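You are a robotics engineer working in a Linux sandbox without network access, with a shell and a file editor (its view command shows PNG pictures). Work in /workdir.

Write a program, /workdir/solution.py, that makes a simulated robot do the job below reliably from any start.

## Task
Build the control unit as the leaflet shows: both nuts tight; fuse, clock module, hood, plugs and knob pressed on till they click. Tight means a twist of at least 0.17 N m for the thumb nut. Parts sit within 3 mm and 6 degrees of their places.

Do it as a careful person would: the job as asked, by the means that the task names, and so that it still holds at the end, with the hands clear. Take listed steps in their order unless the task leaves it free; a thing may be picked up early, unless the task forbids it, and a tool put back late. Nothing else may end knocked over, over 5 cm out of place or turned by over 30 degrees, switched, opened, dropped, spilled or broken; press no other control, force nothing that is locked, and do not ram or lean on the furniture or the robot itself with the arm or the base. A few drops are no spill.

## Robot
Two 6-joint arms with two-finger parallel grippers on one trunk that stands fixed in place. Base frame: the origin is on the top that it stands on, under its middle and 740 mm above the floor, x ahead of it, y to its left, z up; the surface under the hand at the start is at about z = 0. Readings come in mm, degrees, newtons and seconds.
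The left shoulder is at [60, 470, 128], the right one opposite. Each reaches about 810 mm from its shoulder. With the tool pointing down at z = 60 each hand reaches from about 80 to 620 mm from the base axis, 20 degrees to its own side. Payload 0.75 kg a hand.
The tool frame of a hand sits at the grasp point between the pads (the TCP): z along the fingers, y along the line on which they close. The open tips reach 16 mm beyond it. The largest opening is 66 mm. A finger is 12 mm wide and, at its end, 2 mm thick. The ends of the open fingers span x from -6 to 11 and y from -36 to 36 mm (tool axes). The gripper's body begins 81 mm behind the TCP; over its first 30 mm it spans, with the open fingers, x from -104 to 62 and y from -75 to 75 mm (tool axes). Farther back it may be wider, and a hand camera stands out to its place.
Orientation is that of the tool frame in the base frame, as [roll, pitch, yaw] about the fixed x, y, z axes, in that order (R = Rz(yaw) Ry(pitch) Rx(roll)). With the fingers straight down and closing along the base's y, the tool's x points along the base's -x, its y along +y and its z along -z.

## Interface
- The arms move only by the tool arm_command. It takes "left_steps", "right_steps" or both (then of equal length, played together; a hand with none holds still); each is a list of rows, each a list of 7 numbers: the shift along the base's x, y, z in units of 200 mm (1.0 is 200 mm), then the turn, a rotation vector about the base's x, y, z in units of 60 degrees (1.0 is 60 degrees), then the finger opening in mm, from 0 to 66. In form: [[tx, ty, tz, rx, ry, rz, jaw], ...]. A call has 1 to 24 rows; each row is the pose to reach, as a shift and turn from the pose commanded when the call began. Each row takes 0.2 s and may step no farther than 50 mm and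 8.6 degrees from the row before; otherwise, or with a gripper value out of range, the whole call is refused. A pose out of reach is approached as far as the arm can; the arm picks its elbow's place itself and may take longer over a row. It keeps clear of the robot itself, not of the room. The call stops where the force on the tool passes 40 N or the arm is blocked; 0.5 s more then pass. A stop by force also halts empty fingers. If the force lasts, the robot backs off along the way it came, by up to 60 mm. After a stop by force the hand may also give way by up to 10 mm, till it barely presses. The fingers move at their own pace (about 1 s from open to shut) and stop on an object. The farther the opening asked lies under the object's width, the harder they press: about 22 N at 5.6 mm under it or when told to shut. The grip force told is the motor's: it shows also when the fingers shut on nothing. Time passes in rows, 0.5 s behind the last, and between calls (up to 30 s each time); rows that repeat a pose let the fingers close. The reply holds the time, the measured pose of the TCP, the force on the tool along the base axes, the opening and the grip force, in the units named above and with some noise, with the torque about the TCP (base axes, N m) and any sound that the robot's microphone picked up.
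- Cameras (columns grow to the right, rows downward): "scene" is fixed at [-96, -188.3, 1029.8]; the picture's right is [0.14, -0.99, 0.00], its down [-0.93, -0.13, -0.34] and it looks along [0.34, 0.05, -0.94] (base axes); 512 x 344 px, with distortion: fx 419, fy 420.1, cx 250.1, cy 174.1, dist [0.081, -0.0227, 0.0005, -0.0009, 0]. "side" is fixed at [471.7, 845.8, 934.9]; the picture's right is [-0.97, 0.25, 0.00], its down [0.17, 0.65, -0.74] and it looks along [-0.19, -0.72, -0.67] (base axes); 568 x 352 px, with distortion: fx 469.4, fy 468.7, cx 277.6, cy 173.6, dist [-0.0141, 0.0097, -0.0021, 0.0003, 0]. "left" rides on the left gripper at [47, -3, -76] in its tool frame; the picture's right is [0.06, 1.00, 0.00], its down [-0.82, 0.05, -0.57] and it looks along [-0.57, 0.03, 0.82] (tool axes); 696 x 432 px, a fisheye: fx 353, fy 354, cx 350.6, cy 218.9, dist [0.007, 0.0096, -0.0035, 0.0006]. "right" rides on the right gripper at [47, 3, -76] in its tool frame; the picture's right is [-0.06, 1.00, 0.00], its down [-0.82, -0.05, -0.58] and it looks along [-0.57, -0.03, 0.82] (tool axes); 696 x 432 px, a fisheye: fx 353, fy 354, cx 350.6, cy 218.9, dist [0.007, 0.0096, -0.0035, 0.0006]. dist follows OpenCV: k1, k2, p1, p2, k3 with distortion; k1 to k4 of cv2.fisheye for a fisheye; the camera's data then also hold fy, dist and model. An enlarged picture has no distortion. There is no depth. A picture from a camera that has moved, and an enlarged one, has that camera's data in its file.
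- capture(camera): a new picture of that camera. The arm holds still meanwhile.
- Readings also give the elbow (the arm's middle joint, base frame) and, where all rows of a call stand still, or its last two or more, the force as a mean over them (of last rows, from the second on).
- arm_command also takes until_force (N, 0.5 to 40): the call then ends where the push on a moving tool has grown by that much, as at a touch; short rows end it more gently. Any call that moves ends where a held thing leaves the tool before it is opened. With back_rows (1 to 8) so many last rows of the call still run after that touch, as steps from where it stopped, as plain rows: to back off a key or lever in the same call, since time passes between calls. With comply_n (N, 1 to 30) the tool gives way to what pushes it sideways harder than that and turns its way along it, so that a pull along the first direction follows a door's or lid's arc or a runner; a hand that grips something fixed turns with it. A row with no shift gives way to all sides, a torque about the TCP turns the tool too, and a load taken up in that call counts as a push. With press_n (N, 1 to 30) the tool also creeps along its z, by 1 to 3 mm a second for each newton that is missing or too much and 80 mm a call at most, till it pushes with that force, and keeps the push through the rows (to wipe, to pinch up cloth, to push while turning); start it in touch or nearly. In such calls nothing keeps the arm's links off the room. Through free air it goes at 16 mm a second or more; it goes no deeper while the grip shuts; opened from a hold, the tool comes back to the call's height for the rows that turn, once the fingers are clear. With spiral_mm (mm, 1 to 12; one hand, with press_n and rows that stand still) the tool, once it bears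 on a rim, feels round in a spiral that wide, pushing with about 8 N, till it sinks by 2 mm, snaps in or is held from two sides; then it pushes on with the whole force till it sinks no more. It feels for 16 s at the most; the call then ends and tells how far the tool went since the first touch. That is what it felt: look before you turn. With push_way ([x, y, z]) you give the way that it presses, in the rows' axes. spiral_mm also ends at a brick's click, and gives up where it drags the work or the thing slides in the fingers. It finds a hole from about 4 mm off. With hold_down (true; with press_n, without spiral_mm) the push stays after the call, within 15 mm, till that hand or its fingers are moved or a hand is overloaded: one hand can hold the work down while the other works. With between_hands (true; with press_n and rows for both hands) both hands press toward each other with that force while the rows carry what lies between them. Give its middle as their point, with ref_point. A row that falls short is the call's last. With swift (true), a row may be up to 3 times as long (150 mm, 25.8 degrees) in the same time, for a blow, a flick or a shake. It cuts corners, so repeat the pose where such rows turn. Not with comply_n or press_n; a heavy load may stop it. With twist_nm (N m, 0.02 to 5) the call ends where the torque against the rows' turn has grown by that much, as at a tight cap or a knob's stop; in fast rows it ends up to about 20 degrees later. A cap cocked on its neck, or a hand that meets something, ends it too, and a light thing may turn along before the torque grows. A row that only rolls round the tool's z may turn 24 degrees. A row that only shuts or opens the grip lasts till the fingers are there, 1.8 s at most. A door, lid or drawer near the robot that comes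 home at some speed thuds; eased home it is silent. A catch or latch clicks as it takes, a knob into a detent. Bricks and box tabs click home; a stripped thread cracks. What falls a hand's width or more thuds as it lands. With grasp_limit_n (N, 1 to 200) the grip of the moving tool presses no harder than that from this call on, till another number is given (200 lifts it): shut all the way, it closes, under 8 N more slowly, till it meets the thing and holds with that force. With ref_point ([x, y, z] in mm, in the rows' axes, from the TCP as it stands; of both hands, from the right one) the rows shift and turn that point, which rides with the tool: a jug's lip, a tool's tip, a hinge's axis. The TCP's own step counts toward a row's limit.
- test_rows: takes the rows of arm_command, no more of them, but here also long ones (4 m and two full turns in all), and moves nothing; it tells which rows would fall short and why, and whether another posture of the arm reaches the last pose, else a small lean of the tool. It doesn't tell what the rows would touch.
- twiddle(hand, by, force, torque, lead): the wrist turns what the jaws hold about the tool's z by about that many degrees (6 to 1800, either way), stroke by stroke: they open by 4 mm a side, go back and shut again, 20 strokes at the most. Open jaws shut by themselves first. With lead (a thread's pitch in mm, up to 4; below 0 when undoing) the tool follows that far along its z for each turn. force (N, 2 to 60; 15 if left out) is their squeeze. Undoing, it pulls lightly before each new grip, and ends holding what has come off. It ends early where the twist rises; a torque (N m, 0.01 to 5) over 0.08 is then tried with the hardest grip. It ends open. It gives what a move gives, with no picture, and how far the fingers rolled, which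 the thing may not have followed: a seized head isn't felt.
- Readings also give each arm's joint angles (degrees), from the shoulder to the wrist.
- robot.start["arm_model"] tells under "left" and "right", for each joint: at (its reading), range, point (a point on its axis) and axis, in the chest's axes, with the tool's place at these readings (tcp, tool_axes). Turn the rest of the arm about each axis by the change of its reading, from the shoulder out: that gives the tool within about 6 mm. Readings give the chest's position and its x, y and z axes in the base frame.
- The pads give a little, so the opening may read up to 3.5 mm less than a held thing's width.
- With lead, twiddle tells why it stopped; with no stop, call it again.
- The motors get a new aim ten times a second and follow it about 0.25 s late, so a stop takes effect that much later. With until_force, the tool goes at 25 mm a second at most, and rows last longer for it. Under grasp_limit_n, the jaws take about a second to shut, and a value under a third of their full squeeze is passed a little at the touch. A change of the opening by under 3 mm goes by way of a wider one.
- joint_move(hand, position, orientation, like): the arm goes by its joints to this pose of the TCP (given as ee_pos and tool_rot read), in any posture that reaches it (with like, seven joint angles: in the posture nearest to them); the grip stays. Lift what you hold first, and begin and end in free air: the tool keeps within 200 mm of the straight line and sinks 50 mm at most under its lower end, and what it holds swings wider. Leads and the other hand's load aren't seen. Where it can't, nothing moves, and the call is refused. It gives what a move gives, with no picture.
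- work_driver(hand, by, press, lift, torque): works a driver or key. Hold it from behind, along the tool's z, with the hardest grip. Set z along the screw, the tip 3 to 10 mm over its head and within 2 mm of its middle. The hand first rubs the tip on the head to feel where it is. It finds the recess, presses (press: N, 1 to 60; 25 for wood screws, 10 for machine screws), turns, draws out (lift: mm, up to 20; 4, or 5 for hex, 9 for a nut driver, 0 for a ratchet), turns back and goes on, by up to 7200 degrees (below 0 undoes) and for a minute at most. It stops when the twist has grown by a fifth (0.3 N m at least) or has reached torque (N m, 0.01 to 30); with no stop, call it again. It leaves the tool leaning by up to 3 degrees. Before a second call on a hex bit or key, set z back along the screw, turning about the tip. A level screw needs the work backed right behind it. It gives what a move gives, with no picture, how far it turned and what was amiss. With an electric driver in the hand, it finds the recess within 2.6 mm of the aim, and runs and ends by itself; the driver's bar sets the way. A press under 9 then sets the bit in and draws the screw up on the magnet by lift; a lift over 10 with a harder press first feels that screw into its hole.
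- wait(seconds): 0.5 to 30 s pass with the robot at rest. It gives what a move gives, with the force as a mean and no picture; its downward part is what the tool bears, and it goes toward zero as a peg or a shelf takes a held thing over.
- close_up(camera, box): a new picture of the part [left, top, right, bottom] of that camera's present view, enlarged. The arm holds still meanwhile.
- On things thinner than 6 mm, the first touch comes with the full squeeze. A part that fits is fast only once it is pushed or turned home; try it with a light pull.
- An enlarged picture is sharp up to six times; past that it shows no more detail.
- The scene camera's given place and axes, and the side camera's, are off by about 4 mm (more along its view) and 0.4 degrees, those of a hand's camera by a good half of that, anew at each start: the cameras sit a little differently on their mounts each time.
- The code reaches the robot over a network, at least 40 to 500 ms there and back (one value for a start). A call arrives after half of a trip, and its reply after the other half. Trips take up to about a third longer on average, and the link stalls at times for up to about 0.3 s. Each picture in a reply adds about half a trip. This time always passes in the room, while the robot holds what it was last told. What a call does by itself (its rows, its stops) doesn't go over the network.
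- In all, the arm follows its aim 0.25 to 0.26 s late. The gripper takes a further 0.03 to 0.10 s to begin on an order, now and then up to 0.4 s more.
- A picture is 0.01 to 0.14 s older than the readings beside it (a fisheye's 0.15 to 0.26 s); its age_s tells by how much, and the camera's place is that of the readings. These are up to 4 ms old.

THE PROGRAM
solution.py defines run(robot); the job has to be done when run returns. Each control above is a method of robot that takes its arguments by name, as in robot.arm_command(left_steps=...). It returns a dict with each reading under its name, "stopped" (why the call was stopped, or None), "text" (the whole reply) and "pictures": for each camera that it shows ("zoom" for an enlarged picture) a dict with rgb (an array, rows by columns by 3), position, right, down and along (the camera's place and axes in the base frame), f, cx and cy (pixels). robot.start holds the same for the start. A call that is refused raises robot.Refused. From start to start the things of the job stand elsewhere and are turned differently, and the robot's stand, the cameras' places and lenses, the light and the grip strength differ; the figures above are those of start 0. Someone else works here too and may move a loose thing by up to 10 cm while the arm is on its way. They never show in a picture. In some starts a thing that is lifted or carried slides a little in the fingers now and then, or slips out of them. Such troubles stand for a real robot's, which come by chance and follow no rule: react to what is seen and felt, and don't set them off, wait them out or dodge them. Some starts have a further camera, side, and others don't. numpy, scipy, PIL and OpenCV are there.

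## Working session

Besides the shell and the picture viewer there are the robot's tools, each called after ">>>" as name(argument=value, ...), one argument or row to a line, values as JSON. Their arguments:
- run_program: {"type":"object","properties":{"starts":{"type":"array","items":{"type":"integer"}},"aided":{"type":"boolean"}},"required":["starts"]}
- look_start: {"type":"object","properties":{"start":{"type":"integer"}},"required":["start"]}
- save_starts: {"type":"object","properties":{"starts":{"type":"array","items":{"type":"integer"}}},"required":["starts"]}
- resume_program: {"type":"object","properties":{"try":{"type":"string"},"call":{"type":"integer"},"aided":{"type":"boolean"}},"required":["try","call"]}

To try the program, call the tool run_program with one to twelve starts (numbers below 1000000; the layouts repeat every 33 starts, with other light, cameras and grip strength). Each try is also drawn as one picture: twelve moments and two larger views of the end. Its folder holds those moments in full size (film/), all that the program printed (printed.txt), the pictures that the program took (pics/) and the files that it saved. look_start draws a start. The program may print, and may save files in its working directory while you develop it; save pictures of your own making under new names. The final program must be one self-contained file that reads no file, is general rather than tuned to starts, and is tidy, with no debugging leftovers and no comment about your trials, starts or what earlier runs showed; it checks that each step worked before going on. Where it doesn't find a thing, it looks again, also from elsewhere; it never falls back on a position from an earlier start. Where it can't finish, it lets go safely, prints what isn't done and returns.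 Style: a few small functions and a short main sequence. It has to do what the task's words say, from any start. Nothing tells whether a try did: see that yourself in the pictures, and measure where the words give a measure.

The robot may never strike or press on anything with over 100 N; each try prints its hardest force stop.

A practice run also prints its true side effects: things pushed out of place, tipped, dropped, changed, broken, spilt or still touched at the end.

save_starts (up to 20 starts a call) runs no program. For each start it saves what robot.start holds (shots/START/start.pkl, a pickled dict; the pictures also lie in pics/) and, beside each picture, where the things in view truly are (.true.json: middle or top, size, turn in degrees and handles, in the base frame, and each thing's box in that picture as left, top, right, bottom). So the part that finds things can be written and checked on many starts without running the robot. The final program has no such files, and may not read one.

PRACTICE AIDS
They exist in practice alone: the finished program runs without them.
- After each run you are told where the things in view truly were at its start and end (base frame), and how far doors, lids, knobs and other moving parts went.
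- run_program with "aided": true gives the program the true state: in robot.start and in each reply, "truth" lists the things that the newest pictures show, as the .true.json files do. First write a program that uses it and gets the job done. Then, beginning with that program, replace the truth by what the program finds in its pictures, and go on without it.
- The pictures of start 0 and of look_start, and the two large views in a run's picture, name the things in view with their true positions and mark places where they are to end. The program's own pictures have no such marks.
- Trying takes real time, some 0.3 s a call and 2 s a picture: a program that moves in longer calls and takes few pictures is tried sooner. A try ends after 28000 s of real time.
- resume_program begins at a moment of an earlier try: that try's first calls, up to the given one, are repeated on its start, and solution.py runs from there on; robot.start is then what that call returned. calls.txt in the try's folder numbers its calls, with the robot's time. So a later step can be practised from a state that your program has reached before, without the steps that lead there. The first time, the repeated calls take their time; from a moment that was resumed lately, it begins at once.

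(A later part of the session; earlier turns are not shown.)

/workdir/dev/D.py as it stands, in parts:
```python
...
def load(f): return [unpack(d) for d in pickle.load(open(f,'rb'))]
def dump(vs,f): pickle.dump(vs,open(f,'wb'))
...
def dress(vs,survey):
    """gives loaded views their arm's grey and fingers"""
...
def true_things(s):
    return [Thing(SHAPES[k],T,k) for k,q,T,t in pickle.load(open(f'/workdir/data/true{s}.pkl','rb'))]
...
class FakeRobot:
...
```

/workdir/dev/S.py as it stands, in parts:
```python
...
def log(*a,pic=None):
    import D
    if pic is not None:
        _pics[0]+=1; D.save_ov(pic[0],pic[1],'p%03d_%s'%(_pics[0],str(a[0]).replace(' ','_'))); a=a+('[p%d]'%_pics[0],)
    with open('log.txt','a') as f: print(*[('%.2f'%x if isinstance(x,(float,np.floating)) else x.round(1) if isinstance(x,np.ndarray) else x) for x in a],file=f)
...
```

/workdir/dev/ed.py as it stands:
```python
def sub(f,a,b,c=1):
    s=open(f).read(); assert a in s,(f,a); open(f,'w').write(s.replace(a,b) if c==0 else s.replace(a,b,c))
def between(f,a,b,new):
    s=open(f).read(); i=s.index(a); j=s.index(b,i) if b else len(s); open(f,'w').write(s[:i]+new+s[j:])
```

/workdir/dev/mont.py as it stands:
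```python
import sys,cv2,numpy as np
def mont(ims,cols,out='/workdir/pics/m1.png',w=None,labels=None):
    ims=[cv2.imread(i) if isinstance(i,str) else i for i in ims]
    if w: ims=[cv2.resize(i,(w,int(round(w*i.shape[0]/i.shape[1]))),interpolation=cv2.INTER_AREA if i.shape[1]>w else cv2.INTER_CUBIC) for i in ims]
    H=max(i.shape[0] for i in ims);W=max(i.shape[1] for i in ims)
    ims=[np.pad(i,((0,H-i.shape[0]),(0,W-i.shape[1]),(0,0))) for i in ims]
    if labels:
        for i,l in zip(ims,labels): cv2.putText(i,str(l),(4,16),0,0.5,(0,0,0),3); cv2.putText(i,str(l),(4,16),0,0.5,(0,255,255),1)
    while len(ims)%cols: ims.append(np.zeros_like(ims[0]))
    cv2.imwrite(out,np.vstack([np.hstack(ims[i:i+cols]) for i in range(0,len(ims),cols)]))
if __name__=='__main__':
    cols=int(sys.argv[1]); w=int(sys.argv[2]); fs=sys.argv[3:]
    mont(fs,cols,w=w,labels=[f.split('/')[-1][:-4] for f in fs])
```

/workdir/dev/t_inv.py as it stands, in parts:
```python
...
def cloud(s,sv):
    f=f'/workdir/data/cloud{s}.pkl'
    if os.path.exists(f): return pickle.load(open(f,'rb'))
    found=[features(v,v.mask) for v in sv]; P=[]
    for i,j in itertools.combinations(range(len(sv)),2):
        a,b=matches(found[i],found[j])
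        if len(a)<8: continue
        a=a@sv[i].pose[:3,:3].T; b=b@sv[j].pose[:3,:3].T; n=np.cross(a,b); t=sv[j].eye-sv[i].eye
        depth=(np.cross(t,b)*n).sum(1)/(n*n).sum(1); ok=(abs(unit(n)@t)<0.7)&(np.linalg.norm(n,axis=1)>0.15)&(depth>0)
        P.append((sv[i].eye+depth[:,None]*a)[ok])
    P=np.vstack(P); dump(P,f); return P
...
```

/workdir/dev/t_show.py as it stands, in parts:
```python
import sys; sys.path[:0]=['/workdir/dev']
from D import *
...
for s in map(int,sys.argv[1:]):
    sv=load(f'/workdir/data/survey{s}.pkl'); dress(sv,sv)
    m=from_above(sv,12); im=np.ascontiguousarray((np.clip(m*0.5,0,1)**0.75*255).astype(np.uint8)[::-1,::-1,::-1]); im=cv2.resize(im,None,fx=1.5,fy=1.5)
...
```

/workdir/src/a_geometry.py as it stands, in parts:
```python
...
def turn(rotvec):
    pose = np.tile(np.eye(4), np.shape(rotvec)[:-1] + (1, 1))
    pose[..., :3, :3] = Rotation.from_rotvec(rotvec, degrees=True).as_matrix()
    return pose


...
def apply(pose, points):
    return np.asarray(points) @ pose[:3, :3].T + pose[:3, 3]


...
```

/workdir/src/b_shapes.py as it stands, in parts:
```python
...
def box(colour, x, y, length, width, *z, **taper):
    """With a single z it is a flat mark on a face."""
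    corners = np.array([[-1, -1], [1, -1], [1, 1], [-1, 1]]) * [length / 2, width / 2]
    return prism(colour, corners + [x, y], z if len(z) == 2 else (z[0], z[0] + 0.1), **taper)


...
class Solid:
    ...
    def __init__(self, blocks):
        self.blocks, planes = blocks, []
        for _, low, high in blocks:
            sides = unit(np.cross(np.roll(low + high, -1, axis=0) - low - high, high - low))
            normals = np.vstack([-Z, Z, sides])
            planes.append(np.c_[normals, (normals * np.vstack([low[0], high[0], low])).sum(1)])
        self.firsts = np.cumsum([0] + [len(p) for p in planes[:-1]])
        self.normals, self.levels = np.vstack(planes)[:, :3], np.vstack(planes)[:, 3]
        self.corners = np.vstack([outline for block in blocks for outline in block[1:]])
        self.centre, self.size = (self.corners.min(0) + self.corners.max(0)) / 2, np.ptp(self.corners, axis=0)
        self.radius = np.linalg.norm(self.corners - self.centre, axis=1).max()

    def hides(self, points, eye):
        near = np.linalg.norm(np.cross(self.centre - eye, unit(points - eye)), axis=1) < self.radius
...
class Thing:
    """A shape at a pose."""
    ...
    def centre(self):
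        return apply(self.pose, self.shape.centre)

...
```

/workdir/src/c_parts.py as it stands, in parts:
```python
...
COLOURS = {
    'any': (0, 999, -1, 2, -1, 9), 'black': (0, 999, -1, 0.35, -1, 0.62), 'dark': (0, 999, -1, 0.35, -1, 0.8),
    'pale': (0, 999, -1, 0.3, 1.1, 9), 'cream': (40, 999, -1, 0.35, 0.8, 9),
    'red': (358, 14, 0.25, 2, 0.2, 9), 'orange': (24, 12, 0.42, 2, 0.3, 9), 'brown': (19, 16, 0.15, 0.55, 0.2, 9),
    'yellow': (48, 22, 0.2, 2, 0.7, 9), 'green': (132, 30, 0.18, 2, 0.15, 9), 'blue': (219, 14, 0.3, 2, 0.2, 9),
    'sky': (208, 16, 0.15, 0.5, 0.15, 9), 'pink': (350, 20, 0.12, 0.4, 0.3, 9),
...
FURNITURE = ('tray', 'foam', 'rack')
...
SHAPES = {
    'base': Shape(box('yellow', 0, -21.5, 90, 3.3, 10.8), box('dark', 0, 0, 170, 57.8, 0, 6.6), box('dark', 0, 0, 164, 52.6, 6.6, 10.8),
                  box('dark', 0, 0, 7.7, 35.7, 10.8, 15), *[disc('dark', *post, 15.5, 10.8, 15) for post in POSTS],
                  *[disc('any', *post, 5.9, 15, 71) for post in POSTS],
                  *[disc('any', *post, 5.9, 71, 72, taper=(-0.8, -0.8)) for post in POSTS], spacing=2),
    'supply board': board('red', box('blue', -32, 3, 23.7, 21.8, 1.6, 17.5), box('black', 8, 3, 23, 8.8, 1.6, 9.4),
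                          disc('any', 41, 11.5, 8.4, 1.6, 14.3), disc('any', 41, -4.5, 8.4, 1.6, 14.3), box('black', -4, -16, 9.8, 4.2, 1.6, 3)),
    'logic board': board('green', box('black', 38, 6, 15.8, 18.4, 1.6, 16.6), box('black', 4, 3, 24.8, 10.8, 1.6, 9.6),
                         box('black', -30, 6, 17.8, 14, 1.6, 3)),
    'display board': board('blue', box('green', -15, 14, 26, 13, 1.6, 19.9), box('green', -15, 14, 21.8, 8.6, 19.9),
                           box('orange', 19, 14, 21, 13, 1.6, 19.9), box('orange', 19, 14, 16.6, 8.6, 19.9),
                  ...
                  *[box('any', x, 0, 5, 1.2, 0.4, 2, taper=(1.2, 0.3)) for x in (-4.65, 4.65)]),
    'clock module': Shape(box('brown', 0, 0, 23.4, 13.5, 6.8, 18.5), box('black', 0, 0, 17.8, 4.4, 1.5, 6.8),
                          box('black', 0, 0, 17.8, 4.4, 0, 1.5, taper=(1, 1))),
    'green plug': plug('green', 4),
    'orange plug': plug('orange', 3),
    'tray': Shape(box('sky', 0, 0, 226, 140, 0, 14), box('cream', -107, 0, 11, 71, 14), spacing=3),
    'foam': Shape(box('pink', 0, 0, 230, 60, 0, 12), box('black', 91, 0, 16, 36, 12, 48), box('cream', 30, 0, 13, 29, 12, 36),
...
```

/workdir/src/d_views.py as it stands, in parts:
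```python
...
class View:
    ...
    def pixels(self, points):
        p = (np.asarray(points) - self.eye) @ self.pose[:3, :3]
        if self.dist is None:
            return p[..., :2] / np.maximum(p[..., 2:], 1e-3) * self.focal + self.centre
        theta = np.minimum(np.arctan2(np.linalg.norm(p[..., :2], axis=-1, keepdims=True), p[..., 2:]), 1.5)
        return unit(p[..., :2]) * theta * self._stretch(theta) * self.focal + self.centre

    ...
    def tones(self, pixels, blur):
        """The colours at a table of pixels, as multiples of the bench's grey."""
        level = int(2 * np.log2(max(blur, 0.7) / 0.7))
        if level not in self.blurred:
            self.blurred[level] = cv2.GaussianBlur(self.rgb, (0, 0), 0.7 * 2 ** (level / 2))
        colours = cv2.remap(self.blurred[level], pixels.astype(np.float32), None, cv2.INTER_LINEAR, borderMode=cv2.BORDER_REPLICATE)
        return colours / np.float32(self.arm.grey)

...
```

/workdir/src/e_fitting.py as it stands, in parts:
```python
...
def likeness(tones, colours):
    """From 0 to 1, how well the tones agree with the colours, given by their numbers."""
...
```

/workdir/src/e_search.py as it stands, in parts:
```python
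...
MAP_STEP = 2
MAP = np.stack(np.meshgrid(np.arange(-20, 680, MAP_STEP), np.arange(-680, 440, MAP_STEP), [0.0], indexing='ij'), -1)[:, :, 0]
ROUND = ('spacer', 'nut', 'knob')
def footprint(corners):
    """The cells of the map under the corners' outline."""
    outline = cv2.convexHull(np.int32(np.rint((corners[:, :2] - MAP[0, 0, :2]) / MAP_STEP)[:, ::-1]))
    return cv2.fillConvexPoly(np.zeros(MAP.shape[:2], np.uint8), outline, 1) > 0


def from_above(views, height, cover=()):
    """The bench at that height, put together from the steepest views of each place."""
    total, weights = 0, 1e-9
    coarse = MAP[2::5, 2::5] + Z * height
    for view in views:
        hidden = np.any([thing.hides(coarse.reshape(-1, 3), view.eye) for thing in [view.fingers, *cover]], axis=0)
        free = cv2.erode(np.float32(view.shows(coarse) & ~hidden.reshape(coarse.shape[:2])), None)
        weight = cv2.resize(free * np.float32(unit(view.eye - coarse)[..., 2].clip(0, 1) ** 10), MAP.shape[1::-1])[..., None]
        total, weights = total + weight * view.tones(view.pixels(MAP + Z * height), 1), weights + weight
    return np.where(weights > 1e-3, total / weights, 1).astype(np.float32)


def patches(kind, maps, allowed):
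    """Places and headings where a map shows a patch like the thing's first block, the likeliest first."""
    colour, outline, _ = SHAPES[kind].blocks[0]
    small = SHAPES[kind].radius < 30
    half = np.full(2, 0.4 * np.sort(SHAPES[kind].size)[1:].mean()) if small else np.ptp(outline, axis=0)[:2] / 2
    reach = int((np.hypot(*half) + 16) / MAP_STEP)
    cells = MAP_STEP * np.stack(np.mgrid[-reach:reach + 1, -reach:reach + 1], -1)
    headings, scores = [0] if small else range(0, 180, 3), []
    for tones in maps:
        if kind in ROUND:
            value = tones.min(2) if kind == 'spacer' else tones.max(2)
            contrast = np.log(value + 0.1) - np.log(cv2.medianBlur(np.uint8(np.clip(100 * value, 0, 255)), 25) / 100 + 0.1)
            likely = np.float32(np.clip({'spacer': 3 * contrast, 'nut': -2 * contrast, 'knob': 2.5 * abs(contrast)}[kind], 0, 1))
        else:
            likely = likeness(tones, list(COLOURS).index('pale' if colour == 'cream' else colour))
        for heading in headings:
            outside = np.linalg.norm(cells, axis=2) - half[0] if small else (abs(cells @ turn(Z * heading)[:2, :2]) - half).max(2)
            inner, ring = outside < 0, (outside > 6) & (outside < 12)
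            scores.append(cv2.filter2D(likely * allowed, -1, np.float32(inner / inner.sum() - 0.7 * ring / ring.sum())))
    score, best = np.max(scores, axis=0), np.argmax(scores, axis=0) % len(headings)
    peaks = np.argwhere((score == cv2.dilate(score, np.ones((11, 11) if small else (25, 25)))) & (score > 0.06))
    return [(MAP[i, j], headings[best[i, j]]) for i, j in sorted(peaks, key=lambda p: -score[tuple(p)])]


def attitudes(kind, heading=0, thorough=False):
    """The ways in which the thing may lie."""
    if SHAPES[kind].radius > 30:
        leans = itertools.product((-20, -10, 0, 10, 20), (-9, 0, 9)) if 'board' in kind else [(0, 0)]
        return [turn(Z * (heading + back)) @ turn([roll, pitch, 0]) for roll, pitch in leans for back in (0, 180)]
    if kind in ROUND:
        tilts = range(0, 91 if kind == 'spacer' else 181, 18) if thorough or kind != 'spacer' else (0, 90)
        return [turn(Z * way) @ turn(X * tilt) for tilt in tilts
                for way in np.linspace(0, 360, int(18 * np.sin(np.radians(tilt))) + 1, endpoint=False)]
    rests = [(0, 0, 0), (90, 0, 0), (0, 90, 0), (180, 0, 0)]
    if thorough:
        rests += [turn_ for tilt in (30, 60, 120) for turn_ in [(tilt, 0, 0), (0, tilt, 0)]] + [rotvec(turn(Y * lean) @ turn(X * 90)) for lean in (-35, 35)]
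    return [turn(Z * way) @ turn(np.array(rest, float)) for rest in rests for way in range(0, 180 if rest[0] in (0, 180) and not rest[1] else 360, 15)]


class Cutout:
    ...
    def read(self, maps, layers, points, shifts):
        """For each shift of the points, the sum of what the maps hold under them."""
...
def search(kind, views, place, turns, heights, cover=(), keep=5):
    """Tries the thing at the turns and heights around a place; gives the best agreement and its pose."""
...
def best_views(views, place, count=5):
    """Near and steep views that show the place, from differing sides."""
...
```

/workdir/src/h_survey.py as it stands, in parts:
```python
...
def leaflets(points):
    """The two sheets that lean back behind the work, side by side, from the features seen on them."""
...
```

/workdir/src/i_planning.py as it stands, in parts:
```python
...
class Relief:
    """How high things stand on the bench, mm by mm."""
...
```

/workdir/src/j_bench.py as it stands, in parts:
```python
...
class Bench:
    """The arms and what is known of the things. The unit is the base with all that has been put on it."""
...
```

View /workdir/pics/m1.png

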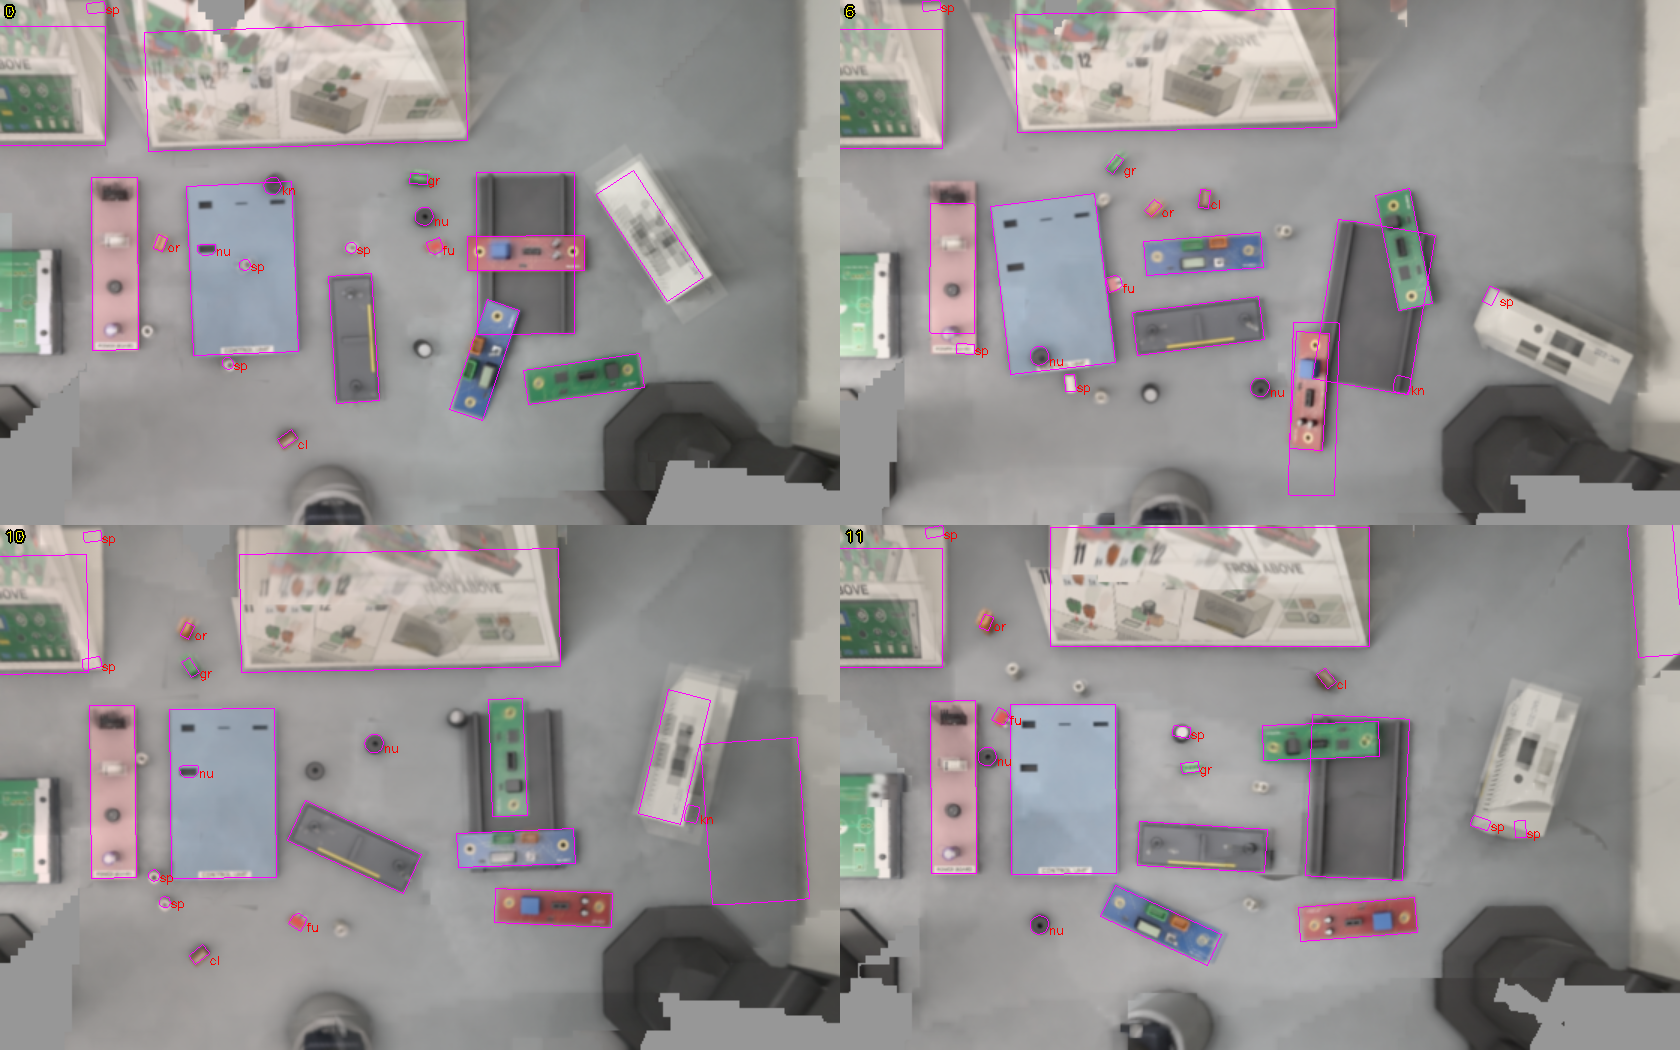

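```bash
cd /workdir; python3 - <<'EOF'
import sys; sys.path.insert(0,'dev')
from ed import *
f='src/e_search.py'
sub(f,"""    return np.where(weights > 1e-3, total / weights, 1).astype(np.float32)
""","""    tones = np.where(weights > 1e-4, total / weights, 1).astype(np.float32)
    return tones / cv2.resize(median(tones[2::5, 2::5, 1], 33), MAP.shape[1::-1])[..., None]
""")
sub(f,'''def from_above(''','''def median(values, size):
    return cv2.medianBlur(np.uint8(np.clip(100 * values, 10, 255)), size) / np.float32(100)


def from_above(''')
between(f,"def patches(","def attitudes(",'''def signs(kind, tones):
    """From 0 to 1, how much each cell of a map looks like the thing."""
    if kind in ROUND:
        value = tones.min(2) if kind == 'spacer' else tones.max(2)
        pale, dark = np.log(value / np.maximum(median(value, 25), 0.95) + 1e-3), np.log(np.minimum(median(value, 25), 1.05) / (value + 1e-3))
        return np.clip({'spacer': 3 * pale, 'nut': 2 * dark, 'knob': 3 * np.maximum(pale, dark)}[kind], 0, 1)
    return likeness(tones, list(COLOURS).index('pale' if kind == 'hood' else SHAPES[kind].blocks[0][0]))


def patches(kind, maps, allowed):
    """Places and headings where a map shows a patch like the thing's first block, the likeliest first."""
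    shape = SHAPES[kind]
    half = np.full(2, 0.45 * np.sort(shape.size)[1]) if shape.small else np.ptp(shape.blocks[0][1], axis=0)[:2] / 2
    reach = int((np.hypot(*half) + 16) / MAP_STEP)
    cells = MAP_STEP * np.stack(np.mgrid[-reach:reach + 1, -reach:reach + 1], -1)
    headings, scores = [0] if shape.small else range(0, 180, 4), []
    for likely in [signs(kind, tones) for tones in maps]:
        for heading in headings:
            outside = np.linalg.norm(cells, axis=2) - half[0] if shape.small else (abs(cells @ turn(Z * heading)[:2, :2]) - half).max(2)
            inner, ring = outside < 0, (outside > 6) & (outside < 12)
            scores.append(cv2.filter2D(np.where(allowed, likely, 0.2), -1, np.float32(inner / inner.sum() - ring / ring.sum())))
    score, best = np.max(scores, axis=0), np.argmax(scores, axis=0) % len(headings)
    peaks = np.argwhere((score == cv2.dilate(score, np.ones((11, 11) if shape.small else (25, 25)))) & (score > 0.1) & (allowed | ~shape.small))
    return [(MAP[i, j], headings[best[i, j]], score[i,j]) for i, j in sorted(peaks, key=lambda p: -score[tuple(p)])]


''')
sub('src/b_shapes.py',"""        self.radius = np.linalg.norm(self.corners - self.centre, axis=1).max()
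""","""        self.radius = np.linalg.norm(self.corners - self.centre, axis=1).max()
        self.small = self.radius < 30
""")
import re,glob
for f in glob.glob('src/*.py'):
    s=open(f).read()
    s=re.sub(r"([\w\.\[\]]+)\.radius < 30(?!\n\n    def hides)",r"\1.small",s); s=re.sub(r"([\w\.\[\]]+)\.radius > 30",r"not \1.small",s)
    s=s.replace("self.small = self.small","self.small = self.radius < 30")
    open(f,'w').write(s)
sub('src/c_parts.py',"box('cream', -107, 0, 11, 71, 14), spacing=3)","box('cream', -107, 0, 11, 71, 14), box('dark', 87, 47, 9, 18, 14),\n                  box('dark', 87, -48, 5, 19, 14), box('dark', 29, 47, 9, 22, 14), spacing=3)")
open('src/e_search.py','a').write('''

def open_ground(kind, things):
    """The cells of the map where such a thing may lie. Only a coloured thing is told from the marks on the furniture."""
    taken = (MAP[..., 0] > 600) | (MAP[..., 1] > 340) | (MAP[..., 1] < -SIDE_LIMIT)
    for thing in things:
        blocks = thing.shape.blocks
        if thing.kind in FURNITURE:
            blocks = blocks[1:] * (kind in ROUND and thing.kind != 'rack') if SHAPES[kind].small else blocks * (thing.kind != 'rack')
        for _, low, high in blocks:
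            taken |= footprint(apply(thing.pose, np.vstack([low, high])))
    return cv2.dilate(np.uint8(taken), np.ones((3, 3))) == 0
''')
EOF
grep -n "small" src/*.py | cut -c1-170
cat > dev/t_seed.py <<'EOF'
import sys; sys.path[:0]=['/workdir/dev']
from D import *
for s in map(int,sys.argv[1:]):
    sv=load(f'/workdir/data/survey{s}.pkl'); dress(sv,sv); W=true_things(s); P=pickle.load(open(f'/workdir/data/cloud{s}.pkl','rb'))
    B=Bench(FakeRobot(s)); K=B.furniture+list(leaflets(P)); txt=[]
    maps=functools.cache(lambda h:from_above(sv,h,[t for t in K if t.shape.size[2]>75]))
    for kind in ['tray','foam','hood','supply board','logic board','display board','base','rack']:
        ps=patches(kind,[maps(70 if kind=='hood' else 12)],open_ground(kind,K))
        if kind in FURNITURE:
            vs=best_views(sv,ps[0][0]+Z*12); q,t=search(kind,vs,ps[0][0],attitudes(kind,ps[0][1]),[0.],K,keep=2); txt.append('%s %.2f/%.2f q%.2f'%(kind[:4],ps[0][2],ps[1][2] if len(ps)>1 else 0,q))
        else:
            t=[w for w in W if w.kind==kind][0]; r=[i for i,p in enumerate(ps) if np.linalg.norm(p[0][:2]-t.centre[:2])<30]; txt.append('%s#%s'%(kind[:4],r[:1]))
        K.append(t)
    dump([(t.kind,t.pose) for t in K if t.kind],f'/workdir/data/big{s}.pkl')
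    for kind in ['fuse','green plug','orange plug','clock module','knob','nut','spacer']:
        ps=patches(kind,[maps(h) for h in (12,23,35)],open_ground(kind,K))
        txt.append(kind[:4]+str([([(i,int(100*p[2])) for i,p in enumerate(ps) if np.linalg.norm(p[0][:2]-t.centre[:2])<9]+['X'])[0] for t in W if t.kind==kind]).replace(' ',''))
    print(s,' '.join(txt),flush=True)
EOF
(python3 dev/t_seed.py 4 5 0 1 2 3 6 >/tmp/o1 2>&1 & python3 dev/t_seed.py 7 11 17 9 10 14 16 > /tmp/o2 2>&1; wait); cat /tmp/o1 /tmp/o2 | sed 's/np.float64//g'
```

```text
src/b_shapes.py:42:        self.small = self.radius < 30
src/e_search.py:45:    half = np.full(2, 0.45 * np.sort(shape.size)[1]) if shape.small else np.ptp(shape.blocks[0][1], axis=0)[:2] / 2
src/e_search.py:48:    headings, scores = [0] if shape.small else range(0, 180, 4), []
src/e_search.py:51:            outside = np.linalg.norm(cells, axis=2) - half[0] if shape.small else (abs(cells @ turn(Z * heading)[:2, :2]) - half).max(2)
src/e_search.py:55:    peaks = np.argwhere((score == cv2.dilate(score, np.ones((11, 11) if shape.small else (25, 25)))) & (score > 0.1) & (allowed | ~shape.small))
src/e_search.py:61:    if not SHAPES[kind].small:
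src/e_search.py:104:    anchor = shape.centre if shape.small else shape.blocks[0][2].mean(0)
src/e_search.py:149:            blocks = blocks[1:] * (kind in ROUND and thing.kind != 'rack') if SHAPES[kind].small else blocks * (thing.kind != 'rack')
src/g_calibration.py:12:    small = [i for i, key in enumerate(keys) if key.size < 12]
src/g_calibration.py:13:    return view.rays([keys[i].pt for i in small]), unit(np.sqrt(marks[small]))
src/h_survey.py:49:    """Finds the wanted kinds of things among those already known; the large ones are listed before the small."""
src/h_survey.py:53:        small, allowed = SHAPES[kind].small, (MAP[..., 1] > -SIDE_LIMIT) & (MAP[..., 1] < 340)
src/h_survey.py:55:            for _, *outlines in thing.shape.blocks[thing.kind in FURNITURE:] if thing.kind != 'rack' and (thing in known or not thing.shape.small) else
src/h_survey.py:57:        heights = (12, 23, 35) if small else [70 if kind == 'hood' else 12]
src/h_survey.py:58:        rests = np.arange(0, 17, 2.0) if small or 'board' in kind else [0.0]
src/h_survey.py:65:        if not small and tried:
src/i_planning.py:58:    step = 15 if kind in ROUND else 360 if not SHAPES[kind].small else 180
src/i_planning.py:78:    tilts = [tilt for tilt in range(-179, 181) if abs(tilt) in TILTS[:3 if not SHAPES[kind].small else None]]
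src/i_planning.py:137:        ups = [Y, -Y] if thing.kind == 'fuse' else [Z] if not thing.shape.small else [Z, -Z, side, -side]
4 tray 0.93/0.11 q0.51 foam 0.86/0.21 q0.51 hood#[0] supp#[0] logi#[0] disp#[0] base#[0] rack 0.44/0.39 q0.43 fuse['X'] gree[(0,94)] oran[(0,87)] cloc[(0,96)] knob[(3,74)] nut[(1,85),(0,89)] spac[(2,65),(5,64),(1,85),(3,64)]
5 tray 0.93/0.11 q0.47 foam 0.85/0.30 q0.46 hood#[0] supp#[0] logi#[0] disp#[0] base#[0] rack 0.62/0.29 q0.48 fuse[(0,95)] gree['X'] oran[(0,99)] cloc[(0,97)] knob[(6,71)] nut[(0,91),(1,87)] spac[(8,68),(9,66),(2,85),(11,62)]
0 tray 0.82/0.13 q0.43 foam 0.89/0.34 q0.46 hood#[4] supp#[0] logi#[0] disp#[0] base#[0] rack 0.59/0.38 q0.56 fuse[(0,95)] gree[(0,96)] oran[(0,74)] cloc[(0,98)] knob['X'] nut[(0,94),(1,89)] spac[(3,62),(1,71),(2,68),(5,58)]
1 tray 0.73/0.11 q0.38 foam 0.88/0.22 q0.51 hood#[0] supp#[0] logi#[0] disp#[0] base#[0] rack 0.50/0.23 q0.59 fuse[(0,94)] gree[(0,96)] oran[(0,97)] cloc[(0,94)] knob['X'] nut[(0,85),'X'] spac[(5,62),(9,53),(6,57),(0,91)]
2 tray 0.80/0.14 q0.41 foam 0.89/0.35 q0.48 hood#[0] supp#[0] logi#[0] disp#[0] base#[0] rack 0.47/0.34 q0.55 fuse[(0,100)] gree[(0,93)] oran[(0,58)] cloc[(1,95)] knob[(5,69)] nut[(1,91),(0,95)] spac[(5,67),(3,73),(6,60),(2,73)]
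3 tray 0.83/0.11 q0.39 foam 0.87/0.22 q0.50 hood#[0] supp#[0] logi#[0] disp#[0] base#[0] rack 0.65/0.39 q0.53 fuse['X'] gree[(0,84)] oran[(0,79)] cloc[(1,93)] knob[(11,63)] nut[(0,93),(1,89)] spac[(3,71),(4,67),(6,58),(5,65)]
6 tray 0.83/0.11 q0.42 foam 0.87/0.28 q0.47 hood#[0] supp#[0] logi#[0] disp#[0] base#[0] rack 0.61/0.32 q0.52 fuse[(0,88)] gree[(0,82)] oran[(0,88)] cloc[(0,97)] knob[(17,59)] nut[(0,91),'X'] spac[(4,68),(2,71),(0,89),(3,70)]
7 tray 0.77/0.11 q0.43 foam 0.88/0.19 q0.51 hood#[0] supp#[0] logi#[0] disp#[0] base#[0] rack 0.77/0.32 q0.49 fuse[(0,95)] gree[(0,83)] oran[(0,87)] cloc[(0,98)] knob[(4,70)] nut[(0,86),(1,78)] spac[(5,63),(2,71),(0,84),(3,68)]
11 tray 0.85/0.13 q0.50 foam 0.87/0.23 q0.56 hood#[0] supp#[0] logi#[0] disp#[0] base#[0] rack 0.71/0.42 q0.56 fuse[(0,98)] gree[(0,78)] oran['X'] cloc[(0,97)] knob[(0,83)] nut[(0,88),(1,80)] spac[(1,61),(7,51),(4,53),(3,54)]
17 tray 0.91/0.11 q0.53 foam 0.88/0.22 q0.48 hood#[0] supp#[0] logi#[0] disp#[0] base#[0] rack 0.47/0.42 q0.57 fuse[(0,93)] gree[(0,77)] oran[(0,100)] cloc[(0,96)] knob[(11,62)] nut[(0,97),(1,92)] spac[(2,70),(4,66),(1,72),(5,65)]
9 tray 0.85/0.11 q0.50 foam 0.88/0.22 q0.45 hood#[0] supp#[0] logi#[0] disp#[0] base#[0] rack 0.45/0.33 q0.57 fuse[(0,93)] gree[(0,99)] oran[(0,92)] cloc[(0,98)] knob[(5,66)] nut[(0,88),(1,75)] spac[(5,64),(1,76),(4,65),(3,65)]
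10 tray 0.70/0.11 q0.33 foam 0.89/0.22 q0.44 hood#[0] supp#[0] logi#[0] disp#[1] base#[0] rack 0.46/0.39 q0.50 fuse[(0,99)] gree[(0,83)] oran[(0,99)] cloc[(0,98)] knob[(25,51)] nut[(0,92),(1,92)] spac[(6,49),(2,64),(5,54),(3,61)]
14 tray 0.79/0.11 q0.41 foam 0.85/0.20 q0.46 hood#[0] supp#[0] logi#[0] disp#[0] base#[0] rack 0.51/0.30 q0.45 fuse[(0,99)] gree[(0,95)] oran[(0,98)] cloc[(0,87)] knob['X'] nut[(0,98),(1,94)] spac[(4,52),(1,86),(5,50),(0,88)]
16 tray 0.76/0.11 q0.41 foam 0.89/0.37 q0.46 hood#[0] supp#[0] logi#[0] disp#[0] base#[0] rack 0.57/0.36 q0.55 fuse[(0,89)] gree[(0,84)] oran[(0,97)] cloc[(0,99)] knob[(16,57)] nut[(0,93),(1,91)] spac[(1,70),(2,66),(5,62),(3,65)]
```

```bash
cd /workdir; python3 - <<'EOF'
import sys; sys.path.insert(0,'dev')
from ed import *
f='src/e_search.py'
sub(f,'''def from_above(views, height, cover=()):
    """The bench at that height, put together from the steepest views of each place."""
    total, weights = 0, 1e-9
    coarse = MAP[2::5, 2::5] + Z * height
''','''def from_above(views, surface, cover=()):
    """A map of what lies at the points of the surface, from the steepest views of each, with the light evened out."""
    total, weights = 0, 1e-9
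    coarse = surface[2::5, 2::5]
''')
sub(f,"view.pixels(MAP + Z * height)","view.pixels(surface)")
EOF
cat > dev/t_seed2.py <<'EOF'
import sys; sys.path[:0]=['/workdir/dev']
from D import *
from mont import mont
ims=[]
for s in map(int,sys.argv[1:]):
    sv=load(f'/workdir/data/survey{s}.pkl'); dress(sv,sv); W=true_things(s)
    B=Bench(FakeRobot(s)); K=B.furniture+[Thing(SHAPES[k],T,k) for k,T in pickle.load(open(f'/workdir/data/big{s}.pkl','rb'))]; txt=[]
    R=Relief([t for t in K if t.kind in FURNITURE],0); G=MAP+Z*np.minimum(R.heights[R.cells(MAP.reshape(-1,3))],14).reshape(MAP.shape[:2])[...,None]
    maps=functools.cache(lambda h:from_above(sv,G+Z*h,[t for t in K if t.shape.size[2]>75]))
    im=np.ascontiguousarray((np.clip(maps(13)*0.5,0,1)**0.75*255).astype(np.uint8)[::-1,::-1,::-1]); im=cv2.resize(im,None,fx=1.5,fy=1.5)
    for kind in ['fuse','green plug','orange plug','clock module','knob','nut','spacer']:
        ps=patches(kind,[maps(h) for h in {'fuse':[5],'spacer':[13,22]}.get(kind,[13])],open_ground(kind,K))
        txt.append(kind[:4]+str([([(i,int(100*p[2]),int(np.linalg.norm(p[0][:2]-t.centre[:2]))) for i,p in enumerate(ps) if np.linalg.norm(p[0][:2]-t.centre[:2])<12]+['X'])[0] for t in W if t.kind==kind]).replace(' ',''))
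        if kind in ('knob','spacer'):
            for i,p in enumerate(ps[:10]): cv2.putText(im,str(i),(int((438-p[0][1])*.75)+(6 if kind=='knob' else -16),int((678-p[0][0])*.75)),0,.4,(0,0,255) if kind=='knob' else (255,0,0),1)
    print(s,' '.join(txt),flush=True); ims.append(im)
if len(ims)==4: mont(ims,2)
EOF
(python3 dev/t_seed2.py 5 6 10 14 >/tmp/o1 2>&1 & python3 dev/t_seed2.py 7 11 17 9 4 0 1 2 3 16 > /tmp/o2 2>&1; wait); cat /tmp/o1 /tmp/o2 | sed 's/np.float64//g'
```

```text
5 fuse[(0,94,3)] gree['X'] oran[(0,99,1)] cloc[(0,96,0)] knob[(2,76,3)] nut[(0,91,2),(1,87,4)] spac[(8,65,1),(5,66,0),(1,85,1),(11,61,1)]
6 fuse[(0,85,4)] gree[(0,82,0)] oran[(0,88,1)] cloc[(0,98,1)] knob[(10,59,4)] nut[(0,89,3),(1,83,1)] spac[(4,67,0),(2,70,0),(0,89,1),(3,67,1)]
10 fuse[(0,98,3)] gree[(0,84,1)] oran[(0,99,1)] cloc[(0,96,0)] knob[(18,51,6)] nut[(0,92,1),(1,92,2)] spac[(5,49,1),(2,65,0),(4,54,0),(3,62,0)]
14 fuse[(0,96,3)] gree[(0,95,3)] oran[(0,98,0)] cloc[(0,87,0)] knob[(5,65,9)] nut[(0,96,0),(1,93,4)] spac[(3,51,0),(2,86,2),(4,50,0),(1,88,1)]
7 fuse[(0,98,2)] gree[(0,83,1)] oran[(0,85,1)] cloc[(0,98,0)] knob[(2,71,3)] nut[(0,86,4),(1,79,2)] spac[(3,63,1),(1,70,0),(0,82,6),(2,68,1)]
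11 fuse[(0,95,2)] gree[(0,77,0)] oran[(0,97,0)] cloc[(0,98,3)] knob[(0,82,4)] nut[(0,88,5),(1,76,2)] spac[(2,59,0),(4,50,0),(3,55,1),(1,59,0)]
17 fuse[(0,95,3)] gree[(0,77,0)] oran[(0,99,0)] cloc[(0,92,0)] knob[(8,61,4)] nut[(0,97,3),(1,91,1)] spac[(1,72,0),(3,69,0),(2,70,0),(4,65,1)]
9 fuse[(0,94,3)] gree[(0,99,0)] oran[(0,93,0)] cloc[(0,98,0)] knob[(6,67,3)] nut[(0,88,1),(1,75,7)] spac[(4,63,1),(1,76,0),(3,66,1),(2,67,0)]
4 fuse[(0,96,4)] gree[(0,94,0)] oran[(0,88,0)] cloc[(0,89,2)] knob[(5,68,5)] nut[(1,86,4),(0,89,0)] spac[(2,66,0),(3,65,1),(1,80,1),(4,64,0)]
0 fuse[(0,94,2)] gree[(0,95,1)] oran[(0,75,0)] cloc[(0,97,1)] knob[(5,65,5)] nut[(0,90,1),(1,89,3)] spac[(3,62,0),(1,72,1),(2,69,0),(4,58,0)]
1 fuse[(0,93,3)] gree[(0,96,2)] oran[(0,97,2)] cloc[(0,92,0)] knob[(5,60,9)] nut[(0,84,2),(3,50,9)] spac[(4,64,0),(8,55,1),(5,63,0),(0,91,1)]
2 fuse[(0,95,3)] gree[(0,92,2)] oran[(0,58,0)] cloc[(1,93,0)] knob[(4,69,2)] nut[(1,91,2),(0,95,3)] spac[(3,68,0),(2,72,0),(4,61,0),(1,73,0)]
3 fuse[(0,96,3)] gree[(0,85,0)] oran[(0,79,1)] cloc[(1,89,1)] knob[(4,65,3)] nut[(0,93,3),(1,89,4)] spac[(2,69,0),(4,61,0),(5,59,1),(3,65,0)]
16 fuse[(0,90,4)] gree[(0,84,1)] oran[(0,96,1)] cloc[(0,99,0)] knob[(8,54,4)] nut[(0,93,1),(1,90,2)] spac[(1,68,0),(2,65,0),(3,64,1),(4,64,0)]
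```

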